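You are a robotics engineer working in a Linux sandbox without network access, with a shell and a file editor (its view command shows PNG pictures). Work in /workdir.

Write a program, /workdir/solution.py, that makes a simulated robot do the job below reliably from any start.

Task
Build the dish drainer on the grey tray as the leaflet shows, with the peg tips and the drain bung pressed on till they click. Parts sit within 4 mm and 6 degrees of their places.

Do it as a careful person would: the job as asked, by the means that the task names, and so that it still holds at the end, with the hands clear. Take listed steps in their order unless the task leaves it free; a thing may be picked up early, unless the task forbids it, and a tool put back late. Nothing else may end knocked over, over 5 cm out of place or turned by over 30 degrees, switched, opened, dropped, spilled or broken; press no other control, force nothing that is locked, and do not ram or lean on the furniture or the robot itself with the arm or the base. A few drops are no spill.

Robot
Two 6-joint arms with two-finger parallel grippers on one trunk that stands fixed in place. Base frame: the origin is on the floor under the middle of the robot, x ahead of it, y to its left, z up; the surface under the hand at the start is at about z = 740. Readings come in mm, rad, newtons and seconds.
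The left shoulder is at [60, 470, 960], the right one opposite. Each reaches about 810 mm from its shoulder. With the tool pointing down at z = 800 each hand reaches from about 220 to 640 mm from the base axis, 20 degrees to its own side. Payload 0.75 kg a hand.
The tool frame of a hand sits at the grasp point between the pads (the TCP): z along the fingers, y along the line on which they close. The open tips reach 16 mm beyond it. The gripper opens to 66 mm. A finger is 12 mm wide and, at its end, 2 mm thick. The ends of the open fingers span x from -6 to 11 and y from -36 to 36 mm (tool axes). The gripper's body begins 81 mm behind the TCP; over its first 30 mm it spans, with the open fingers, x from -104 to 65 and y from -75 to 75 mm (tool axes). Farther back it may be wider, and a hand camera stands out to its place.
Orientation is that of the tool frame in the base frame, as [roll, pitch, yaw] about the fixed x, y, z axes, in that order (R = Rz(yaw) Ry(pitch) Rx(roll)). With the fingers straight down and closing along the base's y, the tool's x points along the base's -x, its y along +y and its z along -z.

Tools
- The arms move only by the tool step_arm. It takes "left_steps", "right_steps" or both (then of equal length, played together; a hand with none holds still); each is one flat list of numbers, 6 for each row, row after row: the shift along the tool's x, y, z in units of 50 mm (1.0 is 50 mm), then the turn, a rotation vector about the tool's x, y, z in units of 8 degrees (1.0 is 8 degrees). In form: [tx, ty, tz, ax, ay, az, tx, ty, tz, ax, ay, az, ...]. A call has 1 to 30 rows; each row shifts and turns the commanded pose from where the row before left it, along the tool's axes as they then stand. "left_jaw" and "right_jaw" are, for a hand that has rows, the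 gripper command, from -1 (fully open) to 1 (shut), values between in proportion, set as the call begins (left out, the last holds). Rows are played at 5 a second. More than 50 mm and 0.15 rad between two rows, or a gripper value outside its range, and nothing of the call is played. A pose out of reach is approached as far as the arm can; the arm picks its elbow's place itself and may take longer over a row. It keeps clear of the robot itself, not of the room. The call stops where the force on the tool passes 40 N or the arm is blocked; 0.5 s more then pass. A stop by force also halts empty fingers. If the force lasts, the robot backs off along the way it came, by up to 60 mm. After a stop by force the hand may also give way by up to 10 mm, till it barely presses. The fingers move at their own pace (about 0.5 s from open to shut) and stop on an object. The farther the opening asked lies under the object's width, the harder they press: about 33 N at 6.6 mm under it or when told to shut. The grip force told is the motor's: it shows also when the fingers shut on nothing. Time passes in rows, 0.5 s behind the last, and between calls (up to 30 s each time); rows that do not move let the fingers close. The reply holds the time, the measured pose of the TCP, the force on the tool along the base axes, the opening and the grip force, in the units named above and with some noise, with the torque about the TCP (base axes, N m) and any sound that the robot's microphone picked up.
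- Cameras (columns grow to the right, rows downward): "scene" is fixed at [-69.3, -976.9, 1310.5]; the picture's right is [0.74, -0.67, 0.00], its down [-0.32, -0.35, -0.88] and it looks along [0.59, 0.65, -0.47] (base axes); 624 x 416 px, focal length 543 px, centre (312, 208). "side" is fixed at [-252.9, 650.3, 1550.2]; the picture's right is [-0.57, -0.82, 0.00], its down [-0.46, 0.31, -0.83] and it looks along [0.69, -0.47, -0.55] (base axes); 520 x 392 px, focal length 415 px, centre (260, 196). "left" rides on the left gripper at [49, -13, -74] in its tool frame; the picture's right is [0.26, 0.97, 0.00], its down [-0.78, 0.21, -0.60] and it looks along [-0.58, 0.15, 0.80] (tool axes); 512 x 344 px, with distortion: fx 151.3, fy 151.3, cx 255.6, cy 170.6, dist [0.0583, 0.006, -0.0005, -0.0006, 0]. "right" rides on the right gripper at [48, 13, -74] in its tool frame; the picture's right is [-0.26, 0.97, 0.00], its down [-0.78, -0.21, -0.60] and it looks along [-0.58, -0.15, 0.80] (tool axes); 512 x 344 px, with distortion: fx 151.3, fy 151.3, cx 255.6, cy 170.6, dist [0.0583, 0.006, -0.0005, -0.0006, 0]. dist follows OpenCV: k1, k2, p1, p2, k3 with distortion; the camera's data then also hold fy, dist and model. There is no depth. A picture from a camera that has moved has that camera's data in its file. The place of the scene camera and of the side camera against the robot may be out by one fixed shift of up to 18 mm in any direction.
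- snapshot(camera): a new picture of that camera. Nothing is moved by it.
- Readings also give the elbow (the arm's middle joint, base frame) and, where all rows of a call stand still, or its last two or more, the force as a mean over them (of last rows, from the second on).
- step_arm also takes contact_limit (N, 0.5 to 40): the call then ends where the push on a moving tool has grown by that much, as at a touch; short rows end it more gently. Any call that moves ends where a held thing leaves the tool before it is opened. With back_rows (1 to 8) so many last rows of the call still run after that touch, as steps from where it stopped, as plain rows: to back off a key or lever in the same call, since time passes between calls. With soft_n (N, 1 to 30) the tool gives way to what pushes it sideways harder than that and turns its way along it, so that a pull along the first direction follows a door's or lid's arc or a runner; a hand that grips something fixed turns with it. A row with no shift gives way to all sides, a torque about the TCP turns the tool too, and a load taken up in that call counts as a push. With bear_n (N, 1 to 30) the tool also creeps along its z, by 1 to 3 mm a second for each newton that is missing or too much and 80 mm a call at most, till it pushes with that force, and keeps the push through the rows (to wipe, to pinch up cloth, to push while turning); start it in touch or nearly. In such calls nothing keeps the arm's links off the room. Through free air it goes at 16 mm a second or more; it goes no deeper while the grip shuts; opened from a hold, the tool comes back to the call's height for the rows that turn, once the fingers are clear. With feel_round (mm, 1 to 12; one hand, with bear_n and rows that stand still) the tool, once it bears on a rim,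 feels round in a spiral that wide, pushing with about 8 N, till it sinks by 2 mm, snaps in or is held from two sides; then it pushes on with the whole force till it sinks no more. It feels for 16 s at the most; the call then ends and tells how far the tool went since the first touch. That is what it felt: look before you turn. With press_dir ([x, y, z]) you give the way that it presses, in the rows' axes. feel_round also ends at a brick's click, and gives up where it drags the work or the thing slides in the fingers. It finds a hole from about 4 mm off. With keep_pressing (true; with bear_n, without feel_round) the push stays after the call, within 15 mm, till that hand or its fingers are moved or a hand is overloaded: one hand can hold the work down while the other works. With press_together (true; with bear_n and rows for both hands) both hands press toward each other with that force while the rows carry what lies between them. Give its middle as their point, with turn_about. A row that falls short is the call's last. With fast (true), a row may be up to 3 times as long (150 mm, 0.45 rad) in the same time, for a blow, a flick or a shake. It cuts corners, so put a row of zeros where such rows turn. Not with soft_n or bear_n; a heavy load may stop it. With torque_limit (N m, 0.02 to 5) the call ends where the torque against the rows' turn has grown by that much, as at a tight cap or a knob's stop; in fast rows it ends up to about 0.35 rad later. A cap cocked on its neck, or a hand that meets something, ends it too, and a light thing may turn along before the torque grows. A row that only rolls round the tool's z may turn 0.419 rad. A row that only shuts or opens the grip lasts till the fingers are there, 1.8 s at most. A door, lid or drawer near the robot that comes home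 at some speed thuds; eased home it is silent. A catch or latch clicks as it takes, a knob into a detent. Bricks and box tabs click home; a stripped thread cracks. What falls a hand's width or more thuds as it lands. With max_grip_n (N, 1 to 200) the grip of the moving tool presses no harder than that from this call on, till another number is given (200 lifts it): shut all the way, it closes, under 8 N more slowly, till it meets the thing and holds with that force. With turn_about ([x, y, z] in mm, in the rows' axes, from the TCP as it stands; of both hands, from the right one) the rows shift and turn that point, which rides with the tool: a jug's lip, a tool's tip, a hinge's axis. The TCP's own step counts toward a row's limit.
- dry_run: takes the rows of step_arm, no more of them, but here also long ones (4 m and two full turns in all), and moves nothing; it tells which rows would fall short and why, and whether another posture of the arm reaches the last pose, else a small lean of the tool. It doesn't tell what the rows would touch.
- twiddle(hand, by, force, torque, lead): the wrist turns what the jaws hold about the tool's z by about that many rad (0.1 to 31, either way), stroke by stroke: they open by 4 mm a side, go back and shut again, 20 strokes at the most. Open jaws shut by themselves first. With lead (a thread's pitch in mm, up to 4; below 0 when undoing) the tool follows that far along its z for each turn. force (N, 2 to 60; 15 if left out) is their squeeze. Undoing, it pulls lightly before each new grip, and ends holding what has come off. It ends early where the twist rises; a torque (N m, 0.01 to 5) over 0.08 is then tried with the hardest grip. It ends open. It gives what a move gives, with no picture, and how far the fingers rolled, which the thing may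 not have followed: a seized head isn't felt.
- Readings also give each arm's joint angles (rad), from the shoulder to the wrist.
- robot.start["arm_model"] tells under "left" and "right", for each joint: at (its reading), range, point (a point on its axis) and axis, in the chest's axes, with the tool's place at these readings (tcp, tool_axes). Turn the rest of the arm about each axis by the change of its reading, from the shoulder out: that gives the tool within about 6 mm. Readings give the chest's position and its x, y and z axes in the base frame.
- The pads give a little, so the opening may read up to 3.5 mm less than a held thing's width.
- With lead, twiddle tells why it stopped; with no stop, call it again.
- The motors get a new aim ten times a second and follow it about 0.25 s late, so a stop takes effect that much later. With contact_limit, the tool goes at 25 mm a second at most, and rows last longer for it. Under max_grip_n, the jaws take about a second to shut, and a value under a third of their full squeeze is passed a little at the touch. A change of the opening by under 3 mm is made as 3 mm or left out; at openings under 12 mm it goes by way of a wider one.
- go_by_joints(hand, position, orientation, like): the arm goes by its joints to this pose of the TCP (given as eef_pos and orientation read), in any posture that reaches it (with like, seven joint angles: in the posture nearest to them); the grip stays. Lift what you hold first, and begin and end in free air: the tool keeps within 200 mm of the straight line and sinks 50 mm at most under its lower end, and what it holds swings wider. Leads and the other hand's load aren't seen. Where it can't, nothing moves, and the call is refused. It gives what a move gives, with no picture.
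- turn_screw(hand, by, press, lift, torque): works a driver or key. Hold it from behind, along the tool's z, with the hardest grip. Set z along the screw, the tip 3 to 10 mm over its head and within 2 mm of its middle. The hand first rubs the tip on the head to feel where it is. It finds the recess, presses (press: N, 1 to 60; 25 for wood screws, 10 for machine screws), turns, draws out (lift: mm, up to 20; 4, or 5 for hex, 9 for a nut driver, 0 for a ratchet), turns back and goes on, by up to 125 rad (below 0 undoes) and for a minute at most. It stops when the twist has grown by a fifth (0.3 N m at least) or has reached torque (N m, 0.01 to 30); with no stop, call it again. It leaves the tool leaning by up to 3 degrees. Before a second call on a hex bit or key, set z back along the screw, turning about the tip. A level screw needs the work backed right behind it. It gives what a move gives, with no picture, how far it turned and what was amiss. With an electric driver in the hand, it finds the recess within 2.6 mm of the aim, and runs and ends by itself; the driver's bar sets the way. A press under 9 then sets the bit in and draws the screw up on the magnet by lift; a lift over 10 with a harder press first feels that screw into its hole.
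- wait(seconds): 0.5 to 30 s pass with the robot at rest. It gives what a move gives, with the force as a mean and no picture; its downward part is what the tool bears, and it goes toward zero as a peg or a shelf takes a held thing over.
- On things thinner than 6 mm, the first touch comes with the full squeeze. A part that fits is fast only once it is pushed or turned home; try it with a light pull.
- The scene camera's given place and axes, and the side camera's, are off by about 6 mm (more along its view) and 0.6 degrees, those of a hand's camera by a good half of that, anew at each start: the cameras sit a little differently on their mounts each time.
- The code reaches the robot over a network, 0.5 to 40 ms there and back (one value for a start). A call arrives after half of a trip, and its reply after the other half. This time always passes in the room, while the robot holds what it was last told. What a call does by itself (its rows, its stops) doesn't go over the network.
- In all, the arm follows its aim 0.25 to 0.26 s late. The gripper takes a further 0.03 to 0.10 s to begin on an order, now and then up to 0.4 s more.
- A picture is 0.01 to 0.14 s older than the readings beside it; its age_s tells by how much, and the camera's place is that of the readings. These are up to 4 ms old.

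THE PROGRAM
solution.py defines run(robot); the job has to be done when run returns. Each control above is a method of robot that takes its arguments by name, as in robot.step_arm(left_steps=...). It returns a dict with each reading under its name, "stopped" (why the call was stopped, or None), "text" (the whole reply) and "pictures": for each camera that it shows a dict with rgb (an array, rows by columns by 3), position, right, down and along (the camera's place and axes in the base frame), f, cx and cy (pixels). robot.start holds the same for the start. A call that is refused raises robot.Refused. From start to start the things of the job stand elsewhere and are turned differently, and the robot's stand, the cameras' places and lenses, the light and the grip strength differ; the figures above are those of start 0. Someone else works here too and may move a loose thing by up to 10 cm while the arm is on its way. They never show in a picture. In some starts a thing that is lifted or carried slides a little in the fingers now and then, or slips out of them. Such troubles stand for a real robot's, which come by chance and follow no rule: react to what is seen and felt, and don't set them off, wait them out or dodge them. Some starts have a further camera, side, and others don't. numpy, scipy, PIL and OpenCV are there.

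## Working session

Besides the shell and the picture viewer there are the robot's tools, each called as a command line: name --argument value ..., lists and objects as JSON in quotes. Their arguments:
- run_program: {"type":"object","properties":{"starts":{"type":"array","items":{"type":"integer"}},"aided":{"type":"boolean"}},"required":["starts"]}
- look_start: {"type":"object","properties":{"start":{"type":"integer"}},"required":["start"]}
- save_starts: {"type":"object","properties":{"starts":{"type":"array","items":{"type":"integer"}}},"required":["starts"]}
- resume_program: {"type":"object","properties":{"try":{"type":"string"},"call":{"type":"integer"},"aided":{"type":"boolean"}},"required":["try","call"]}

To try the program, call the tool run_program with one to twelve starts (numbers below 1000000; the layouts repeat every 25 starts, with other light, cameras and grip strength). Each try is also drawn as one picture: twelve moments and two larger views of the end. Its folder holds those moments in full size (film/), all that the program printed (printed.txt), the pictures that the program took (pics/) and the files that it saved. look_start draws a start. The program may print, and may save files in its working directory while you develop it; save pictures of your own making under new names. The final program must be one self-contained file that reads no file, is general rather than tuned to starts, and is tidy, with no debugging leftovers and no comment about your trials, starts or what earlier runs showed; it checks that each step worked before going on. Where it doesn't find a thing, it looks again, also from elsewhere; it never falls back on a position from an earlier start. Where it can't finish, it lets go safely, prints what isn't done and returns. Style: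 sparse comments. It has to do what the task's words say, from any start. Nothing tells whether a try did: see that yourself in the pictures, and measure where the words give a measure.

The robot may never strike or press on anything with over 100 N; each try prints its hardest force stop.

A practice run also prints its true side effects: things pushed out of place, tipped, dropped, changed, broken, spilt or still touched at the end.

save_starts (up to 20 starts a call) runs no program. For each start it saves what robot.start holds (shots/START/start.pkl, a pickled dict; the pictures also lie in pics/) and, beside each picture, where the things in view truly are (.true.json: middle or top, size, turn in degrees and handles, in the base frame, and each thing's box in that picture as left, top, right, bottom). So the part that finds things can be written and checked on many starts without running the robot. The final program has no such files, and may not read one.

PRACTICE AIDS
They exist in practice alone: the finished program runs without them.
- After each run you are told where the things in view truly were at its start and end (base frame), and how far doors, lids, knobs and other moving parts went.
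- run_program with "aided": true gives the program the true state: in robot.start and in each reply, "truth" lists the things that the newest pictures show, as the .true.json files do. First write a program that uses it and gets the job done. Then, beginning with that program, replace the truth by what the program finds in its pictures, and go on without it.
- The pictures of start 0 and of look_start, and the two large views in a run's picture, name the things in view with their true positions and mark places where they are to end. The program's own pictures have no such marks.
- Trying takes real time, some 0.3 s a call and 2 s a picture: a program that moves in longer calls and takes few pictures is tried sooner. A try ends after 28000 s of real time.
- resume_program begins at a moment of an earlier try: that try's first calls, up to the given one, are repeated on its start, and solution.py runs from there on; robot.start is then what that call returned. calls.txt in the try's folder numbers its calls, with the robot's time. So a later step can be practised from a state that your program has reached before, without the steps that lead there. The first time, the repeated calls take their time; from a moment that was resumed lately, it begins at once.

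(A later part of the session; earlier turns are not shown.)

```bash
cd /workdir; ls runs/003_start0 runs/003_start0/pics | head -40 | tr '\n' ' '; cut -c1-330 runs/003_start0/printed.txt | head -80 | grep -v '^left_\|^chest'; head -5 runs/003_start0/calls.txt
```

```text
runs/003_start0: calls.txt film film.png log.pkl pics printed.txt solution.py  runs/003_start0/pics: 000_left.json 000_left.png 000_right.json 000_right.png 000_scene.json 000_scene.png 000_side.json 000_side.png 046_right.json 046_right.png 050_right.json 050_right.png 052_right.json 052_right.png 054_right.json 054_right.png 057_right.json 057_right.png 059_right.json 059_right.png 061_right.json 061_right.png 063_right.json 063_right.png 066_right.json 066_right.png 068_right.json 068_right.png 070_right.json 070_right.png ['Refused', 'start']
zero 0.8 [325.1, -262.4, 1055.4] [-3.138, -0.009, -3.14] [1.8, 1.1, 1.4] 66.0 None []
time: 0.8
right_eef_pos: [325.1, -262.4, 1055.4]
right_orientation: [-3.138, -0.009, -3.14]
right_ft_force: [1.8, 1.1, 1.4]
right_mean force: [0.51, 0.63, 1.08]
right_wrist_torque: [-0.06, 0.03, -0.02]
right_width: 66.0
right_finger_force: 0.1
right_joint angles: [0.663, -0.07, 0.0, 1.669, 0.002, 1.552, 0.66]
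right_elbow: [90.1, -445.9, 1263.0]
right joints allow a turn about the tool's z of: [2.269, -3.665]
dict_keys(['stopped', 'text', 'time', 'left_eef_pos', 'left_orientation', 'left_ft_force', 'left_mean force', 'left_wrist_torque', 'left_width', 'left_finger_force', 'left_joint angles', 'left_elbow', 'right_eef_pos', 'right_orientation', 'right_ft_force', 'right_mean force', 'right_wrist_torque', 'right_width', 'right_finger_fo
zero 1.7 [325.1, -262.4, 1055.3] [-3.138, -0.009, -3.14] [0.1, 1.6, 1.2] 66.0 None []
zero 2.7 [325.0, -262.5, 1055.2] [-3.138, -0.009, -3.14] [0.0, 1.0, 0.7] 66.0 None []
zero 3.6 [325.0, -262.5, 1055.2] [-3.138, -0.009, -3.14] [0.5, -0.3, 0.8] 66.0 None []
x+1mm 4.3 [325.0, -262.5, 1055.2] [-3.138, -0.009, -3.14] [1.9, 1.6, 0.4] 66.0 None []
x+1mm 5.1 [324.9, -262.6, 1055.1] [-3.138, -0.009, -3.14] [1.8, 1.2, 1.6] 66.0 None []
x+1mm 5.8 [324.6, -262.2, 1054.8] [-3.138, -0.009, -3.14] [3.2, 1.7, 1.3] 66.0 None []
x+1mm 6.6 [324.1, -262.2, 1054.3] [-3.136, -0.01, -3.14] [4.2, 2.7, 2.5] 66.0 None []
x+1mm 7.3 [322.6, -263.0, 1052.5] [-3.133, -0.015, -3.14] [5.4, 2.8, 3.4] 66.0 None []
x+1mm 8.1 [321.8, -262.2, 1052.0] [-3.131, -0.017, -3.14] [5.8, 3.7, 2.6] 66.0 None []
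x-1mm 8.8 [321.6, -262.2, 1051.9] [-3.131, -0.017, -3.14] [3.7, 2.1, 0.2] 66.0 None []
x-1mm 9.5 [321.6, -262.2, 1052.0] [-3.131, -0.017, -3.14] [0.7, 0.8, -0.5] 66.0 None []
x-1mm 10.3 [321.6, -262.1, 1052.1] [-3.131, -0.015, -3.14] [-0.6, -0.5, -1.5] 66.0 None []
x-1mm 11.0 [321.8, -262.2, 1052.2] [-3.131, -0.015, -3.14] [0.3, 0.5, 0.0] 66.0 None []
x-1mm 11.8 [322.3, -262.9, 1052.3] [-3.133, -0.015, -3.14] [-2.1, -0.9, -2.4] 66.0 None []
x-1mm 12.5 [323.0, -263.3, 1052.5] [-3.133, -0.015, -3.14] [-4.2, -2.1, -3.8] 66.0 None []
y+1mm 13.3 [323.5, -263.2, 1053.3] [-3.135, -0.014, -3.14] [-4.2, -2.9, -3.7] 66.0 None []
y+1mm 14.0 [324.0, -262.7, 1054.1] [-3.136, -0.011, -3.14] [-3.6, -3.6, -3.8] 66.0 None []
y+1mm 14.8 [324.1, -262.4, 1054.5] [-3.136, -0.011, -3.14] [-4.1, -3.3, -3.0] 66.0 None []
y+1mm 15.5 [323.9, -261.7, 1055.4] [-3.138, -0.009, -3.14] [-4.7, -3.8, -4.2] 66.0 None []
y+1mm 16.2 [323.9, -261.2, 1055.7] [-3.14, -0.007, -3.14] [-4.0, -4.4, -3.0] 66.0 None []
y+1mm 17.0 [324.2, -260.2, 1055.6] [-3.14, -0.007, -3.14] [-4.6, -4.0, -3.9] 66.0 None []
y-1mm 17.7 [324.5, -259.6, 1056.2] [-3.14, -0.005, -3.14] [-5.2, -3.9, -3.3] 66.0 None []
y-1mm 18.5 [324.6, -259.5, 1056.4] [3.141, -0.005, -3.14] [-2.9, -2.6, -3.2] 66.0 None []
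y-1mm 19.2 [324.8, -259.4, 1056.5] [3.141, -0.005, -3.14] [-2.4, -2.3, -1.4] 66.0 None []
y-1mm 19.9 [324.9, -259.6, 1056.5] [3.141, -0.005, 3.141] [-2.1, -0.6, -0.5] 66.0 None []
y-1mm 20.7 [325.1, -259.8, 1056.6] [3.141, -0.005, -3.14] [0.8, 1.3, 0.3] 66.0 None []
y-1mm 21.4 [325.3, -260.3, 1056.6] [3.141, -0.005, -3.14] [1.0, 0.9, 0.3] 66.0 None []
z+1mm 22.2 [325.8, -260.6, 1056.4] [-3.14, -0.005, -3.14] [1.6, 2.3, 2.6] 66.0 None []
z+1mm 22.9 [325.3, -260.9, 1055.4] [-3.14, -0.007, -3.14] [1.8, 2.7, 2.8] 66.0 None []
z+1mm 23.7 [325.0, -261.3, 1053.4] [-3.138, -0.008, -3.14] [3.1, 3.6, 2.9] 66.0 None []
z+1mm 24.4 [325.2, -261.7, 1052.8] [-3.138, -0.011, -3.14] [2.1, 3.3, 2.9] 66.0 None []
z+1mm 25.1 [325.4, -261.5, 1052.0] [-3.14, -0.007, -3.14] [1.9, 3.2, 1.9] 66.0 None []
z+1mm 25.9 [325.4, -262.2, 1050.7] [-3.138, -0.009, -3.14] [1.8, 3.3, 3.3] 66.0 None []
z-1mm 26.6 [325.3, -262.3, 1050.5] [-3.138, -0.009, -3.14] [2.3, 2.0, 1.7] 66.0 None []
z-1mm 27.4 [325.3, -262.3, 1050.5] [-3.138, -0.009, -3.14] [1.1, 0.2, -0.8] 66.0 None []
z-1mm 28.1 [325.0, -262.4, 1050.5] [-3.136, -0.011, -3.14] [-1.1, -0.8, -2.9] 66.0 None []
z-1mm 28.9 [325.0, -262.4, 1050.7] [-3.136, -0.011, -3.14] [-2.4, -2.9, -2.9] 66.0 None []
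z-1mm 29.6 [324.5, -262.8, 1051.0] [-3.135, -0.014, -3.14] [-3.6, -1.9, -3.2] 66.0 None []
z-1mm 30.4 [324.7, -262.8, 1052.6] [-3.135, -0.012, -3.14] [-2.8, -2.6, -3.9] 66.0 None []
taken
dict_keys(['stopped', 'text', 'taken', 'truth', 'pictures'])
{'stopped': None, 'text': 'right hand would fall short: row 1 (row 1: the arm is stretched; short by 231.0 mm and 0.0 rad; no clear posture reaches the last pose from here)', 'right hand would fall short': 'row 1 (row 1: the arm is stretched; short by 231.0 mm and 0.0 rad; no clear posture reaches the last pose from here)', 'tru
go right [ 470. -260.  900.] [-3.6  0.8  4.8] [ 0.21 -0.   -0.09] None 32.8 [-7.6, -4.3, -0.7]
go right [ 450. -340.  830.] [8.  2.9 2. ] [ 0.32 -0.23  0.21] None 34.4 [3.2, 1.3, 1.0]
go right [ 450. -180.  830.] [-3.  -4.  -1.5] [ 0.03 -0.17 -0.02] None 36.4 [-7.6, -4.7, 0.2]
go right [ 520. -350.  810.] [-0.5  2.9 -0.8] [-0.03  0.23 -0.21] None 38.5 [-8.4, -1.9, 1.2]
go right [ 400. -465.  810.] [-0.8 -0.3 -7. ] [0.32 1.26 0.2 ] None 40.5 [5.7, 0.2, -2.7]
go right [ 470. -500.  810.] [-1.2  3.2  9.6] [-0.04 -1.49 -0.21] None 41.9 [-6.5, 1.2, 0.7]
go right [ 540. -550.  810.] [ 0.9 -0.5 -2.8] [ 0.09 -0.11  0.09] None 43.3 [-8.6, 1.0, 1.7]
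go right [ 400. -570.  810.] [ 1.8 -0.7 -5.4] [ 0.61  1.26 -0.1 ] None 45.1 [7.2, -1.4, -1.9]
go right [ 330. -590.  810.] [1.3 2.8 2.2] [ 0.09  0.11 -0.09] None 46.5 [6.2, -2.7, -2.9]
go right [ 400. -640.  900.] [-6.2  0.6  5.7] [-0.32 -1.2   0.09] None 48.2 [-5.4, 3.0, -1.4]
go right [ 540. -640.  900.] [ 0.7 -0.8  0.5] [-0.09 -0.23  0.21] None 50.0 [-9.8, 3.7, -1.6]
go right [ 400. -400.  900.] [ 3.2 -2.1 -9.3] [-0.72  1.38 -0.08] None 52.8 [7.9, 1.4, -0.7]
go right [ 340. -100.  900.] [ 0.5 -4.1  5.1] [-0.32 -1.43  0.09] None 55.8 [-4.6, -6.6, -0.4]
1 0.8 s step_arm
2 1.7 s step_arm
3 2.7 s step_arm
4 3.6 s step_arm
5 4.3 s step_arm
```

```bash
cd /workdir; cat > dev/show.py <<'EOF'
import cv2, numpy as np
def sheet(ims,cols,path,z=1,labels=None):
    out=[]
    for i,im in enumerate(ims):
        im=np.ascontiguousarray(im)
        if z!=1: im=cv2.resize(im,None,fx=z,fy=z,interpolation=cv2.INTER_CUBIC if z>1 else cv2.INTER_AREA)
        else: im=im.copy()
        cv2.putText(im,str(labels[i] if labels else i),(4,14),0,0.45,(255,255,0),1,cv2.LINE_AA)
        out.append(im)
    while len(out)%cols: out.append(np.zeros_like(out[0]))
    cv2.imwrite(path,np.vstack([np.hstack(out[r:r+cols]) for r in range(0,len(out),cols)])[:,:,::-1])
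EOF
python3 -c "
import sys; sys.path.insert(0,'dev')
from show import *; import pickle
L=pickle.load(open('runs/003_start0/log.pkl','rb'))
L=[(t,list(r['pictures'].values())[0]) for t,r in L]
print(len(L))
S=[L[i] for i in (1,2,4,5,7,9,11,14,17,18,19,22)]
sheet([p['rgb'] for t,p in S],3,'dev/v/a.png',1.2,[t for t,p in S])
"
```

```text
23
```

View /workdir/dev/v/a.png

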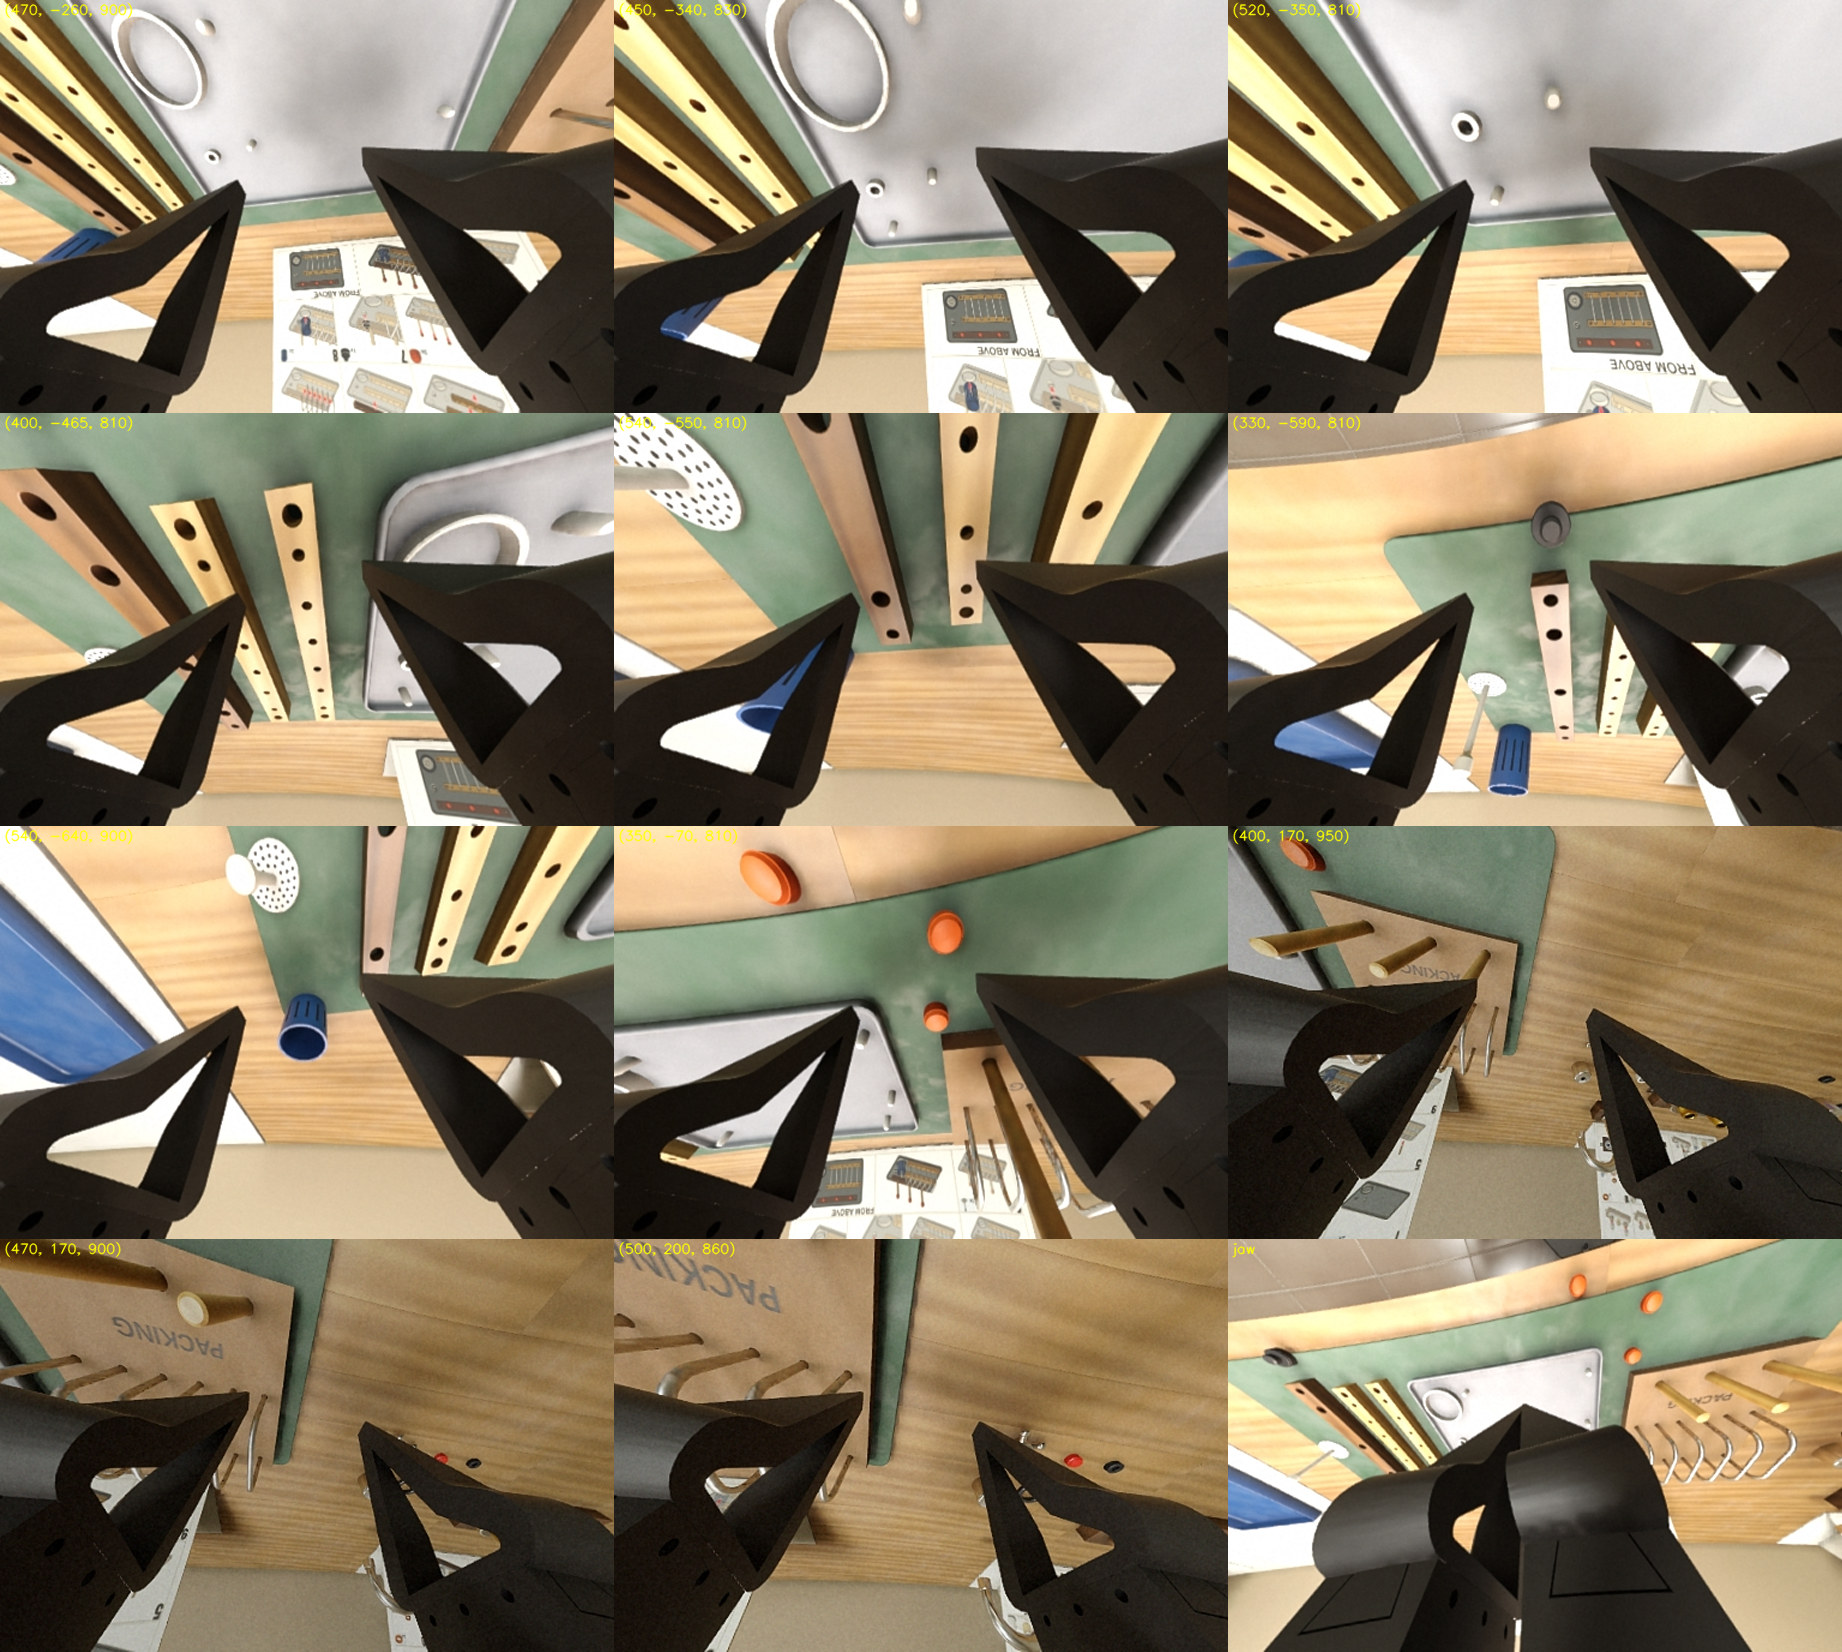

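```bash
cd /workdir; python3 -c "
import importlib
for m in ['torch','numba','mujoco','matplotlib','sklearn','skimage']:
    try: importlib.import_module(m); print(m,'yes')
    except Exception as e: print(m,'no')
"; which gcc cc g++; free -g | head -2; df -h /workdir | tail -1
python3 -c "
import sys; sys.path.insert(0,'dev')
from show import *; import pickle
L=pickle.load(open('runs/003_start0/log.pkl','rb'))
L=[(t,list(r['pictures'].values())[0]['rgb']) for t,r in L]
def S(i,c): return pickle.load(open(f'shots/{i}/start.pkl','rb'))['pictures'][c]['rgb']
def cr(im,x,y,w=120): return cv2.resize(im[y:y+w,x:x+w],(450,450),interpolation=cv2.INTER_CUBIC)
ims=[cr(L[5][1],295,20,130),cr(L[4][1],170,60,130),cr(L[9][1],230,55,80),cr(L[14][1],235,55,120),
 cr(S(12,'scene'),245,205,120),cr(S(12,'scene'),270,345,60),cr(S(19,'scene'),230,290,126),cr(S(19,'scene'),430,255,110),
 cr(S(2,'scene'),70,220,190),cr(S(2,'scene'),350,270,110),cr(S(11,'scene'),290,180,120),cr(S(14,'scene'),300,170,130)]
sheet(ims,4,'dev/v/a.png')
"
```

```text
torch no
numba no
mujoco yes
matplotlib no
sklearn no
skimage no
               total        used        free      shared  buff/cache   available
Mem:               3           0           3           0           0           3
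/dev/vda        252G  1.5G   80G   2% /which: no gcc in (/usr/local/sbin:/usr/local/bin:/usr/sbin:/usr/bin:/sbin:/bin)
which: no cc in (/usr/local/sbin:/usr/local/bin:/usr/sbin:/usr/bin:/sbin:/bin)
which: no g++ in (/usr/local/sbin:/usr/local/bin:/usr/sbin:/usr/bin:/sbin:/bin)
```

View /workdir/dev/v/a.png

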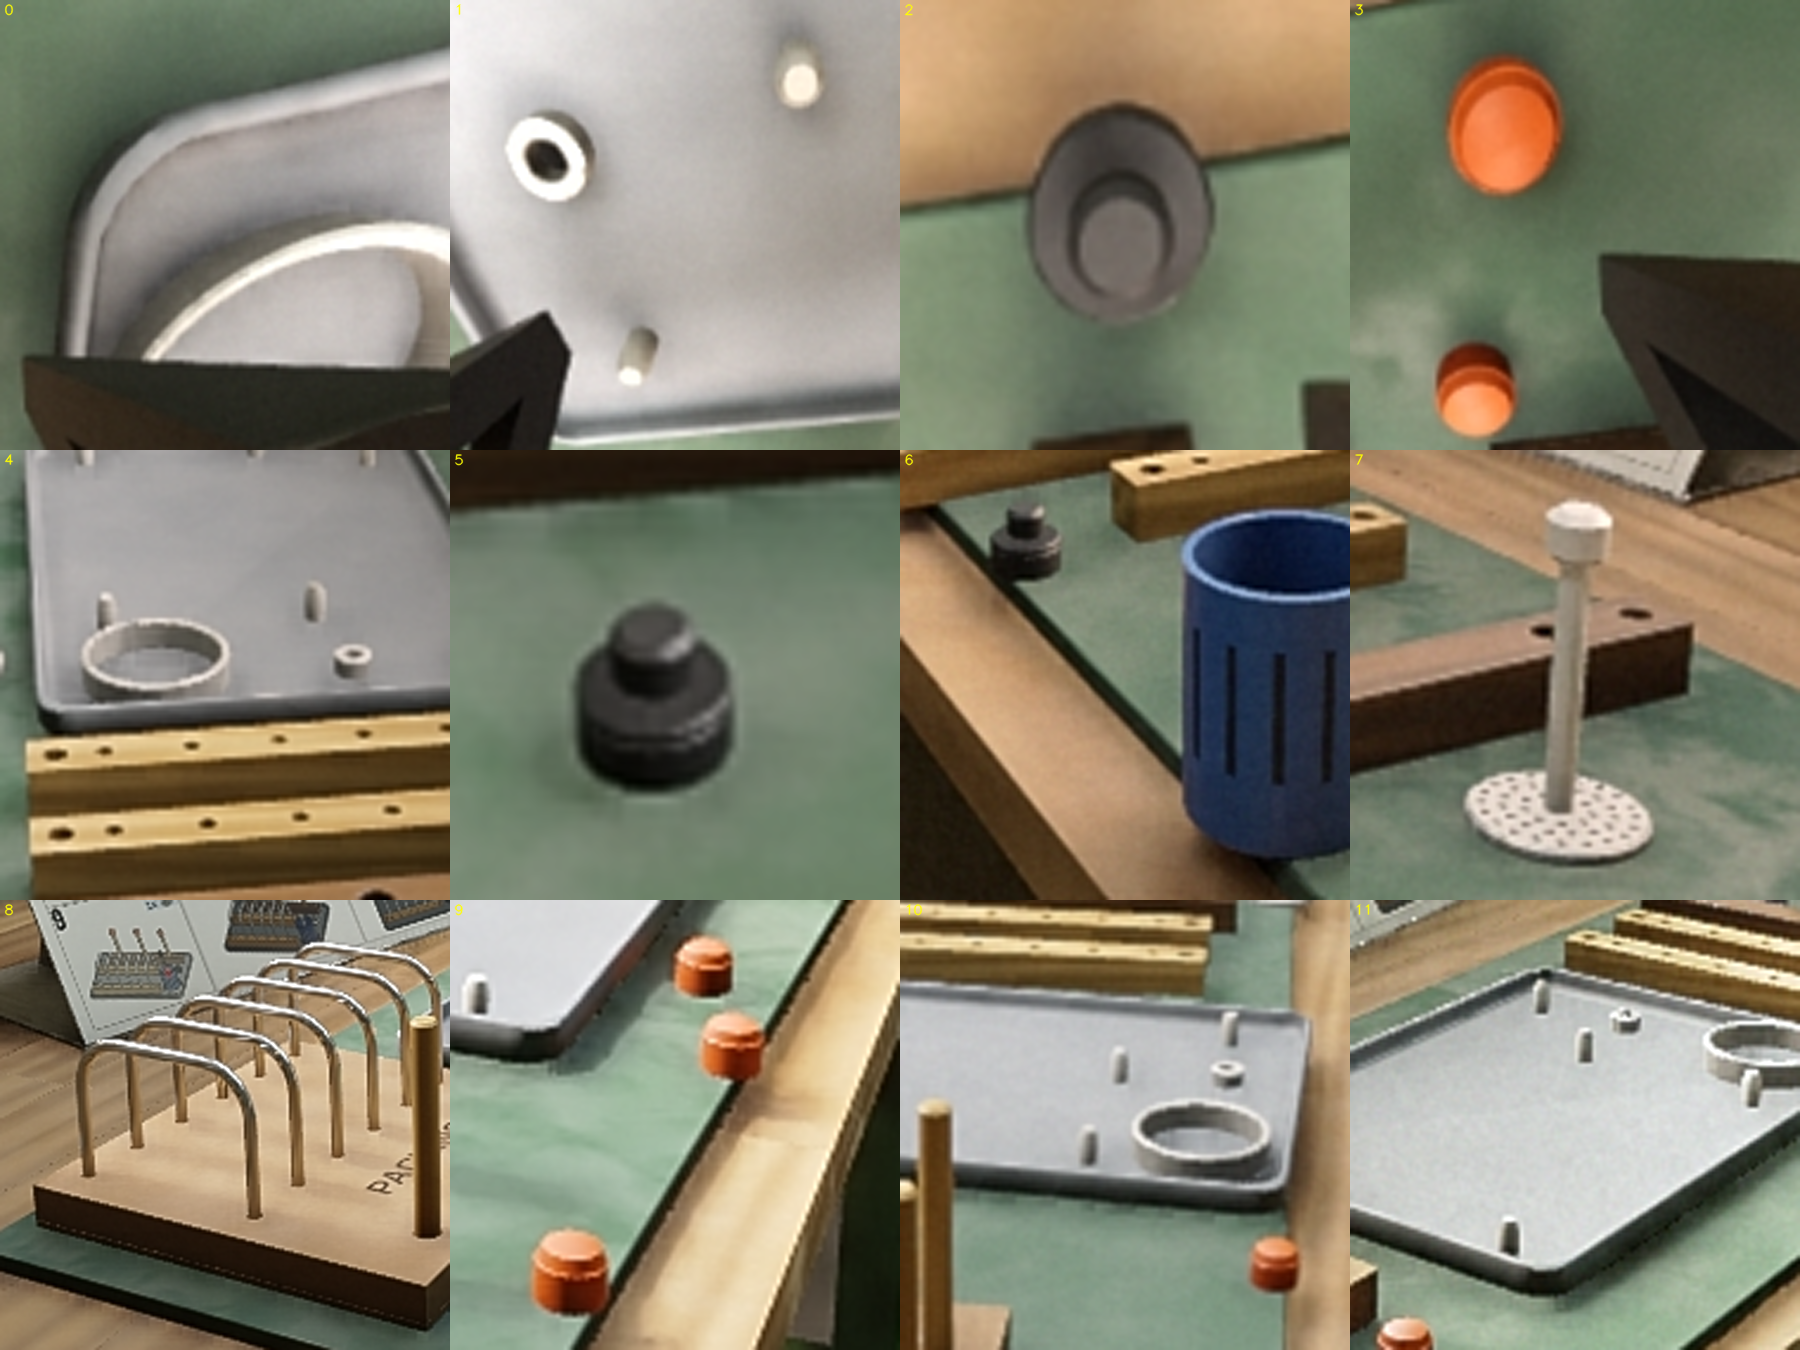

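```bash
cd /workdir; python3 -c "
import pickle, numpy as np
p=pickle.load(open('shots/0/start.pkl','rb'))['pictures']['scene']
def bp(u,v,z):
    u=(u+.5)/2.5-.5; v=(v+.5)/2.5-.5
    d=p['along']+p['right']*(u-p['cx'])/p['f']+p['down']*(v-p['cy'])/p['f']
    return (p['position']+d*(z-p['position'][2])/d[2]).round(1)
for n,pts,z in [('pins',[(653,496),(581,510),(482,546),(843,604),(739,605),(635,654)],772),('ring',[(700,675),(655,680),(746,672)],766),('boss',[(796,640)],762),
 ('hoop rail',[(730,759),(753,747),(793,725),(831,705),(868,685),(902,666),(935,649),(953,639)],772),
 ('peg rail',[(842,862),(883,835),(980,773),(1065,718),(1096,698)],774),
 ('holder',[(344,432),(456,514),(657,441)],772),('peg foot',[(382,440),(417,463),(452,487)],772),('hoop foot',[(543,467),(630,438)],772),
 ('mat',[(230,481),(1290,793),(660,448),(895,1036),(340,447)],750),('leaflet',[(655,413),(980,558),(1108,490)],740),('edge',[(180,487),(790,1036)],740)]:
    print(n,[tuple(map(float,bp(u,v,z)[:2])) for u,v in pts])
import json
for c in ['right']:
    print(json.load(open('runs/003_start0/pics/050_right.json')))
"
cat > /tmp/watch.sh <<'EOF'
#!/bin/bash
for i in $(seq 1 60); do uptime; sleep 10; done
EOF
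chmod +x /tmp/watch.sh; nohup /tmp/watch.sh > /tmp/watch.log 2>&1 &
cat > solution.py <<'EOF'
import numpy as np, time, pickle
from scipy.spatial.transform import Rotation as Rot
def run(robot):
    log=[]; last={'r':robot.start}
    cmd={h:(np.array(robot.start[h+'_eef_pos']),Rot.from_euler('xyz',robot.start[h+'_orientation']).as_matrix()) for h in ('left','right')}
    t0=time.time(); print('t0',t0)
    def snap(c,tag):
        t=time.time(); r=robot.snapshot(camera=c)
        log.append((tag,c,r['pictures'][c],{k:v for k,v in last['r'].items() if k not in('pictures','text')})); print('snap',round(time.time()-t,2))
    D=np.diag([-1.,1,-1])
    def ori(yaw,tilt=0,az=0):
        a=np.radians(az)
        return Rot.from_rotvec(np.radians(tilt)*np.array([np.sin(a),-np.cos(a),0])).as_matrix()@Rot.from_euler('z',yaw,degrees=True).as_matrix()@D
    def go(h,p,R,**k):
        p=np.array(p,float); p0,R0=cmd[h]
        rv=Rot.from_matrix(R0.T@R).as_rotvec()
        n=int(max(np.linalg.norm(p-p0)/35,np.linalg.norm(rv)/0.13,1))+1
        rows=[];Rc=R0
        for i in range(n):
            rows+=list(Rc.T@(p-p0)/n/50)+list(rv/n/np.radians(8)); Rc=Rc@Rot.from_rotvec(rv/n).as_matrix()
        rows+=[0]*12
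        t=time.time()
        r=robot.step_arm(**{h+'_steps':rows},**k); last['r']=r; cmd[h]=(p,R)
        p1=np.array(r[h+'_eef_pos']); R1=Rot.from_euler('xyz',r[h+'_orientation']).as_matrix()
        print('go',h,p,p1-p,np.degrees(Rot.from_matrix(R1@R.T).as_rotvec()).round(2),r['stopped'],r[h+'_mean force'],n,round(time.time()-t,2))
    c=np.array([t['centre'] for t in robot.start['truth'] if t['name']=='drainer tray'][0]); c[2]=0
    go('left',(330,400,1050),D)
    for p,o in [((0,0,950),(0,)),((0,0,900),(0,)),((10,0,900),(0,)),((0,0,900),(0,)),((0,10,900),(0,)),((0,0,900),(0,)),((0,0,910),(0,)),((0,0,900),(0,)),
        ((0,-60,840),(0,)),((0,-60,840),(45,)),((0,-60,840),(90,)),((0,0,850),(120,)),((0,0,850),(60,)),((0,0,850),(0,)),((0,0,850),(-50,)),((0,0,850),(-100,)),((0,-100,850),(-60,)),
        ((50,-50,860),(0,30,0)),((-20,0,880),(0,40,90)),((-50,0,880),(90,40,90)),((-50,-50,880),(0,25,180)),((-100,-150,900),(0,)),((50,-250,880),(0,)),((-50,-280,840),(-30,)),((0,-250,1000),(0,))]:
        go('right',c+p,ori(*o)); snap('right',(p,o))
    go('right',(330,-400,1000),D)
    for j in [-0.5,0,0.4,0.8,1]:
        go('right',(330,-400,1000),D,right_jaw=j); snap('right','jaw')
    hp=np.mean([t['centre'] for t in robot.start['truth'] if t['name']=='plate hoop'],axis=0); hp[2]=0
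    for p,o in [((-120,100,1000),(0,)),((-80,60,920),(0,)),((-30,80,900),(-30,20,-40)),((0,60,890),(-60,30,-40)),((0,30,890),(0,40,-60)),((0,110,880),(-90,40,-90)),((-100,0,930),(-90,30,-60)),((-180,0,930),(-90,)),((-200,-40,960),(-45,))]:
        go('left',hp+p,ori(*o)); snap('left',(p,o))
    for j in [0,0.6,1]:
        go('left',hp+p,ori(*o),left_jaw=j); snap('left','jaw')
    snap('scene','end')
    print('t1',time.time())
    pickle.dump((robot.start,log),open('log.pkl','wb'))
EOF
```

```text
pins [(553.8, -120.5), (492.2, -100.3), (396.2, -98.6), (551.3, -359.6), (492.1, -308.1), (394.1, -308.9)]
ring [(417.3, -353.3), (390.2, -337.0), (443.7, -372.1)]
boss [(501.8, -361.1)]
hoop rail [(367.3, -445.3), (386.2, -445.8), (421.1, -445.8), (455.0, -446.5), (490.0, -446.8), (524.1, -446.5), (557.3, -447.5), (576.7, -447.5)]
peg rail [(352.5, -561.8), (386.3, -561.6), (472.2, -562.2), (557.5, -562.3), (591.2, -562.4)]
holder [(415.8, 185.7), (409.1, -35.1), (626.2, -31.9)]
peg foot [(434.1, 144.5), (433.9, 77.0), (432.7, 12.3)]
hoop foot [(514.8, -7.3), (611.3, -9.3)]
mat [(306.7, 201.6), (627.7, -689.1), (646.8, -8.2), (301.6, -653.5), (416.5, 202.8)]
leaflet [(708.6, 81.3), (726.5, -347.7), (912.9, -343.9)]
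edge [(273.6, 241.6), (267.6, -611.0)]
{'position': [418.6, -245.0, 978.6], 'right': [0.2584, 0.9661, 0.0043], 'down': [0.7746, -0.2099, 0.5966], 'along': [0.5772, -0.1508, -0.8025], 'f': 151.3, 'cx': 255.6, 'cy': 170.6, 'fy': 151.3, 'dist': [0.0583, 0.006, -0.0005, -0.0006, 0], 'model': 'radial', 'age_s': 0.039}
```

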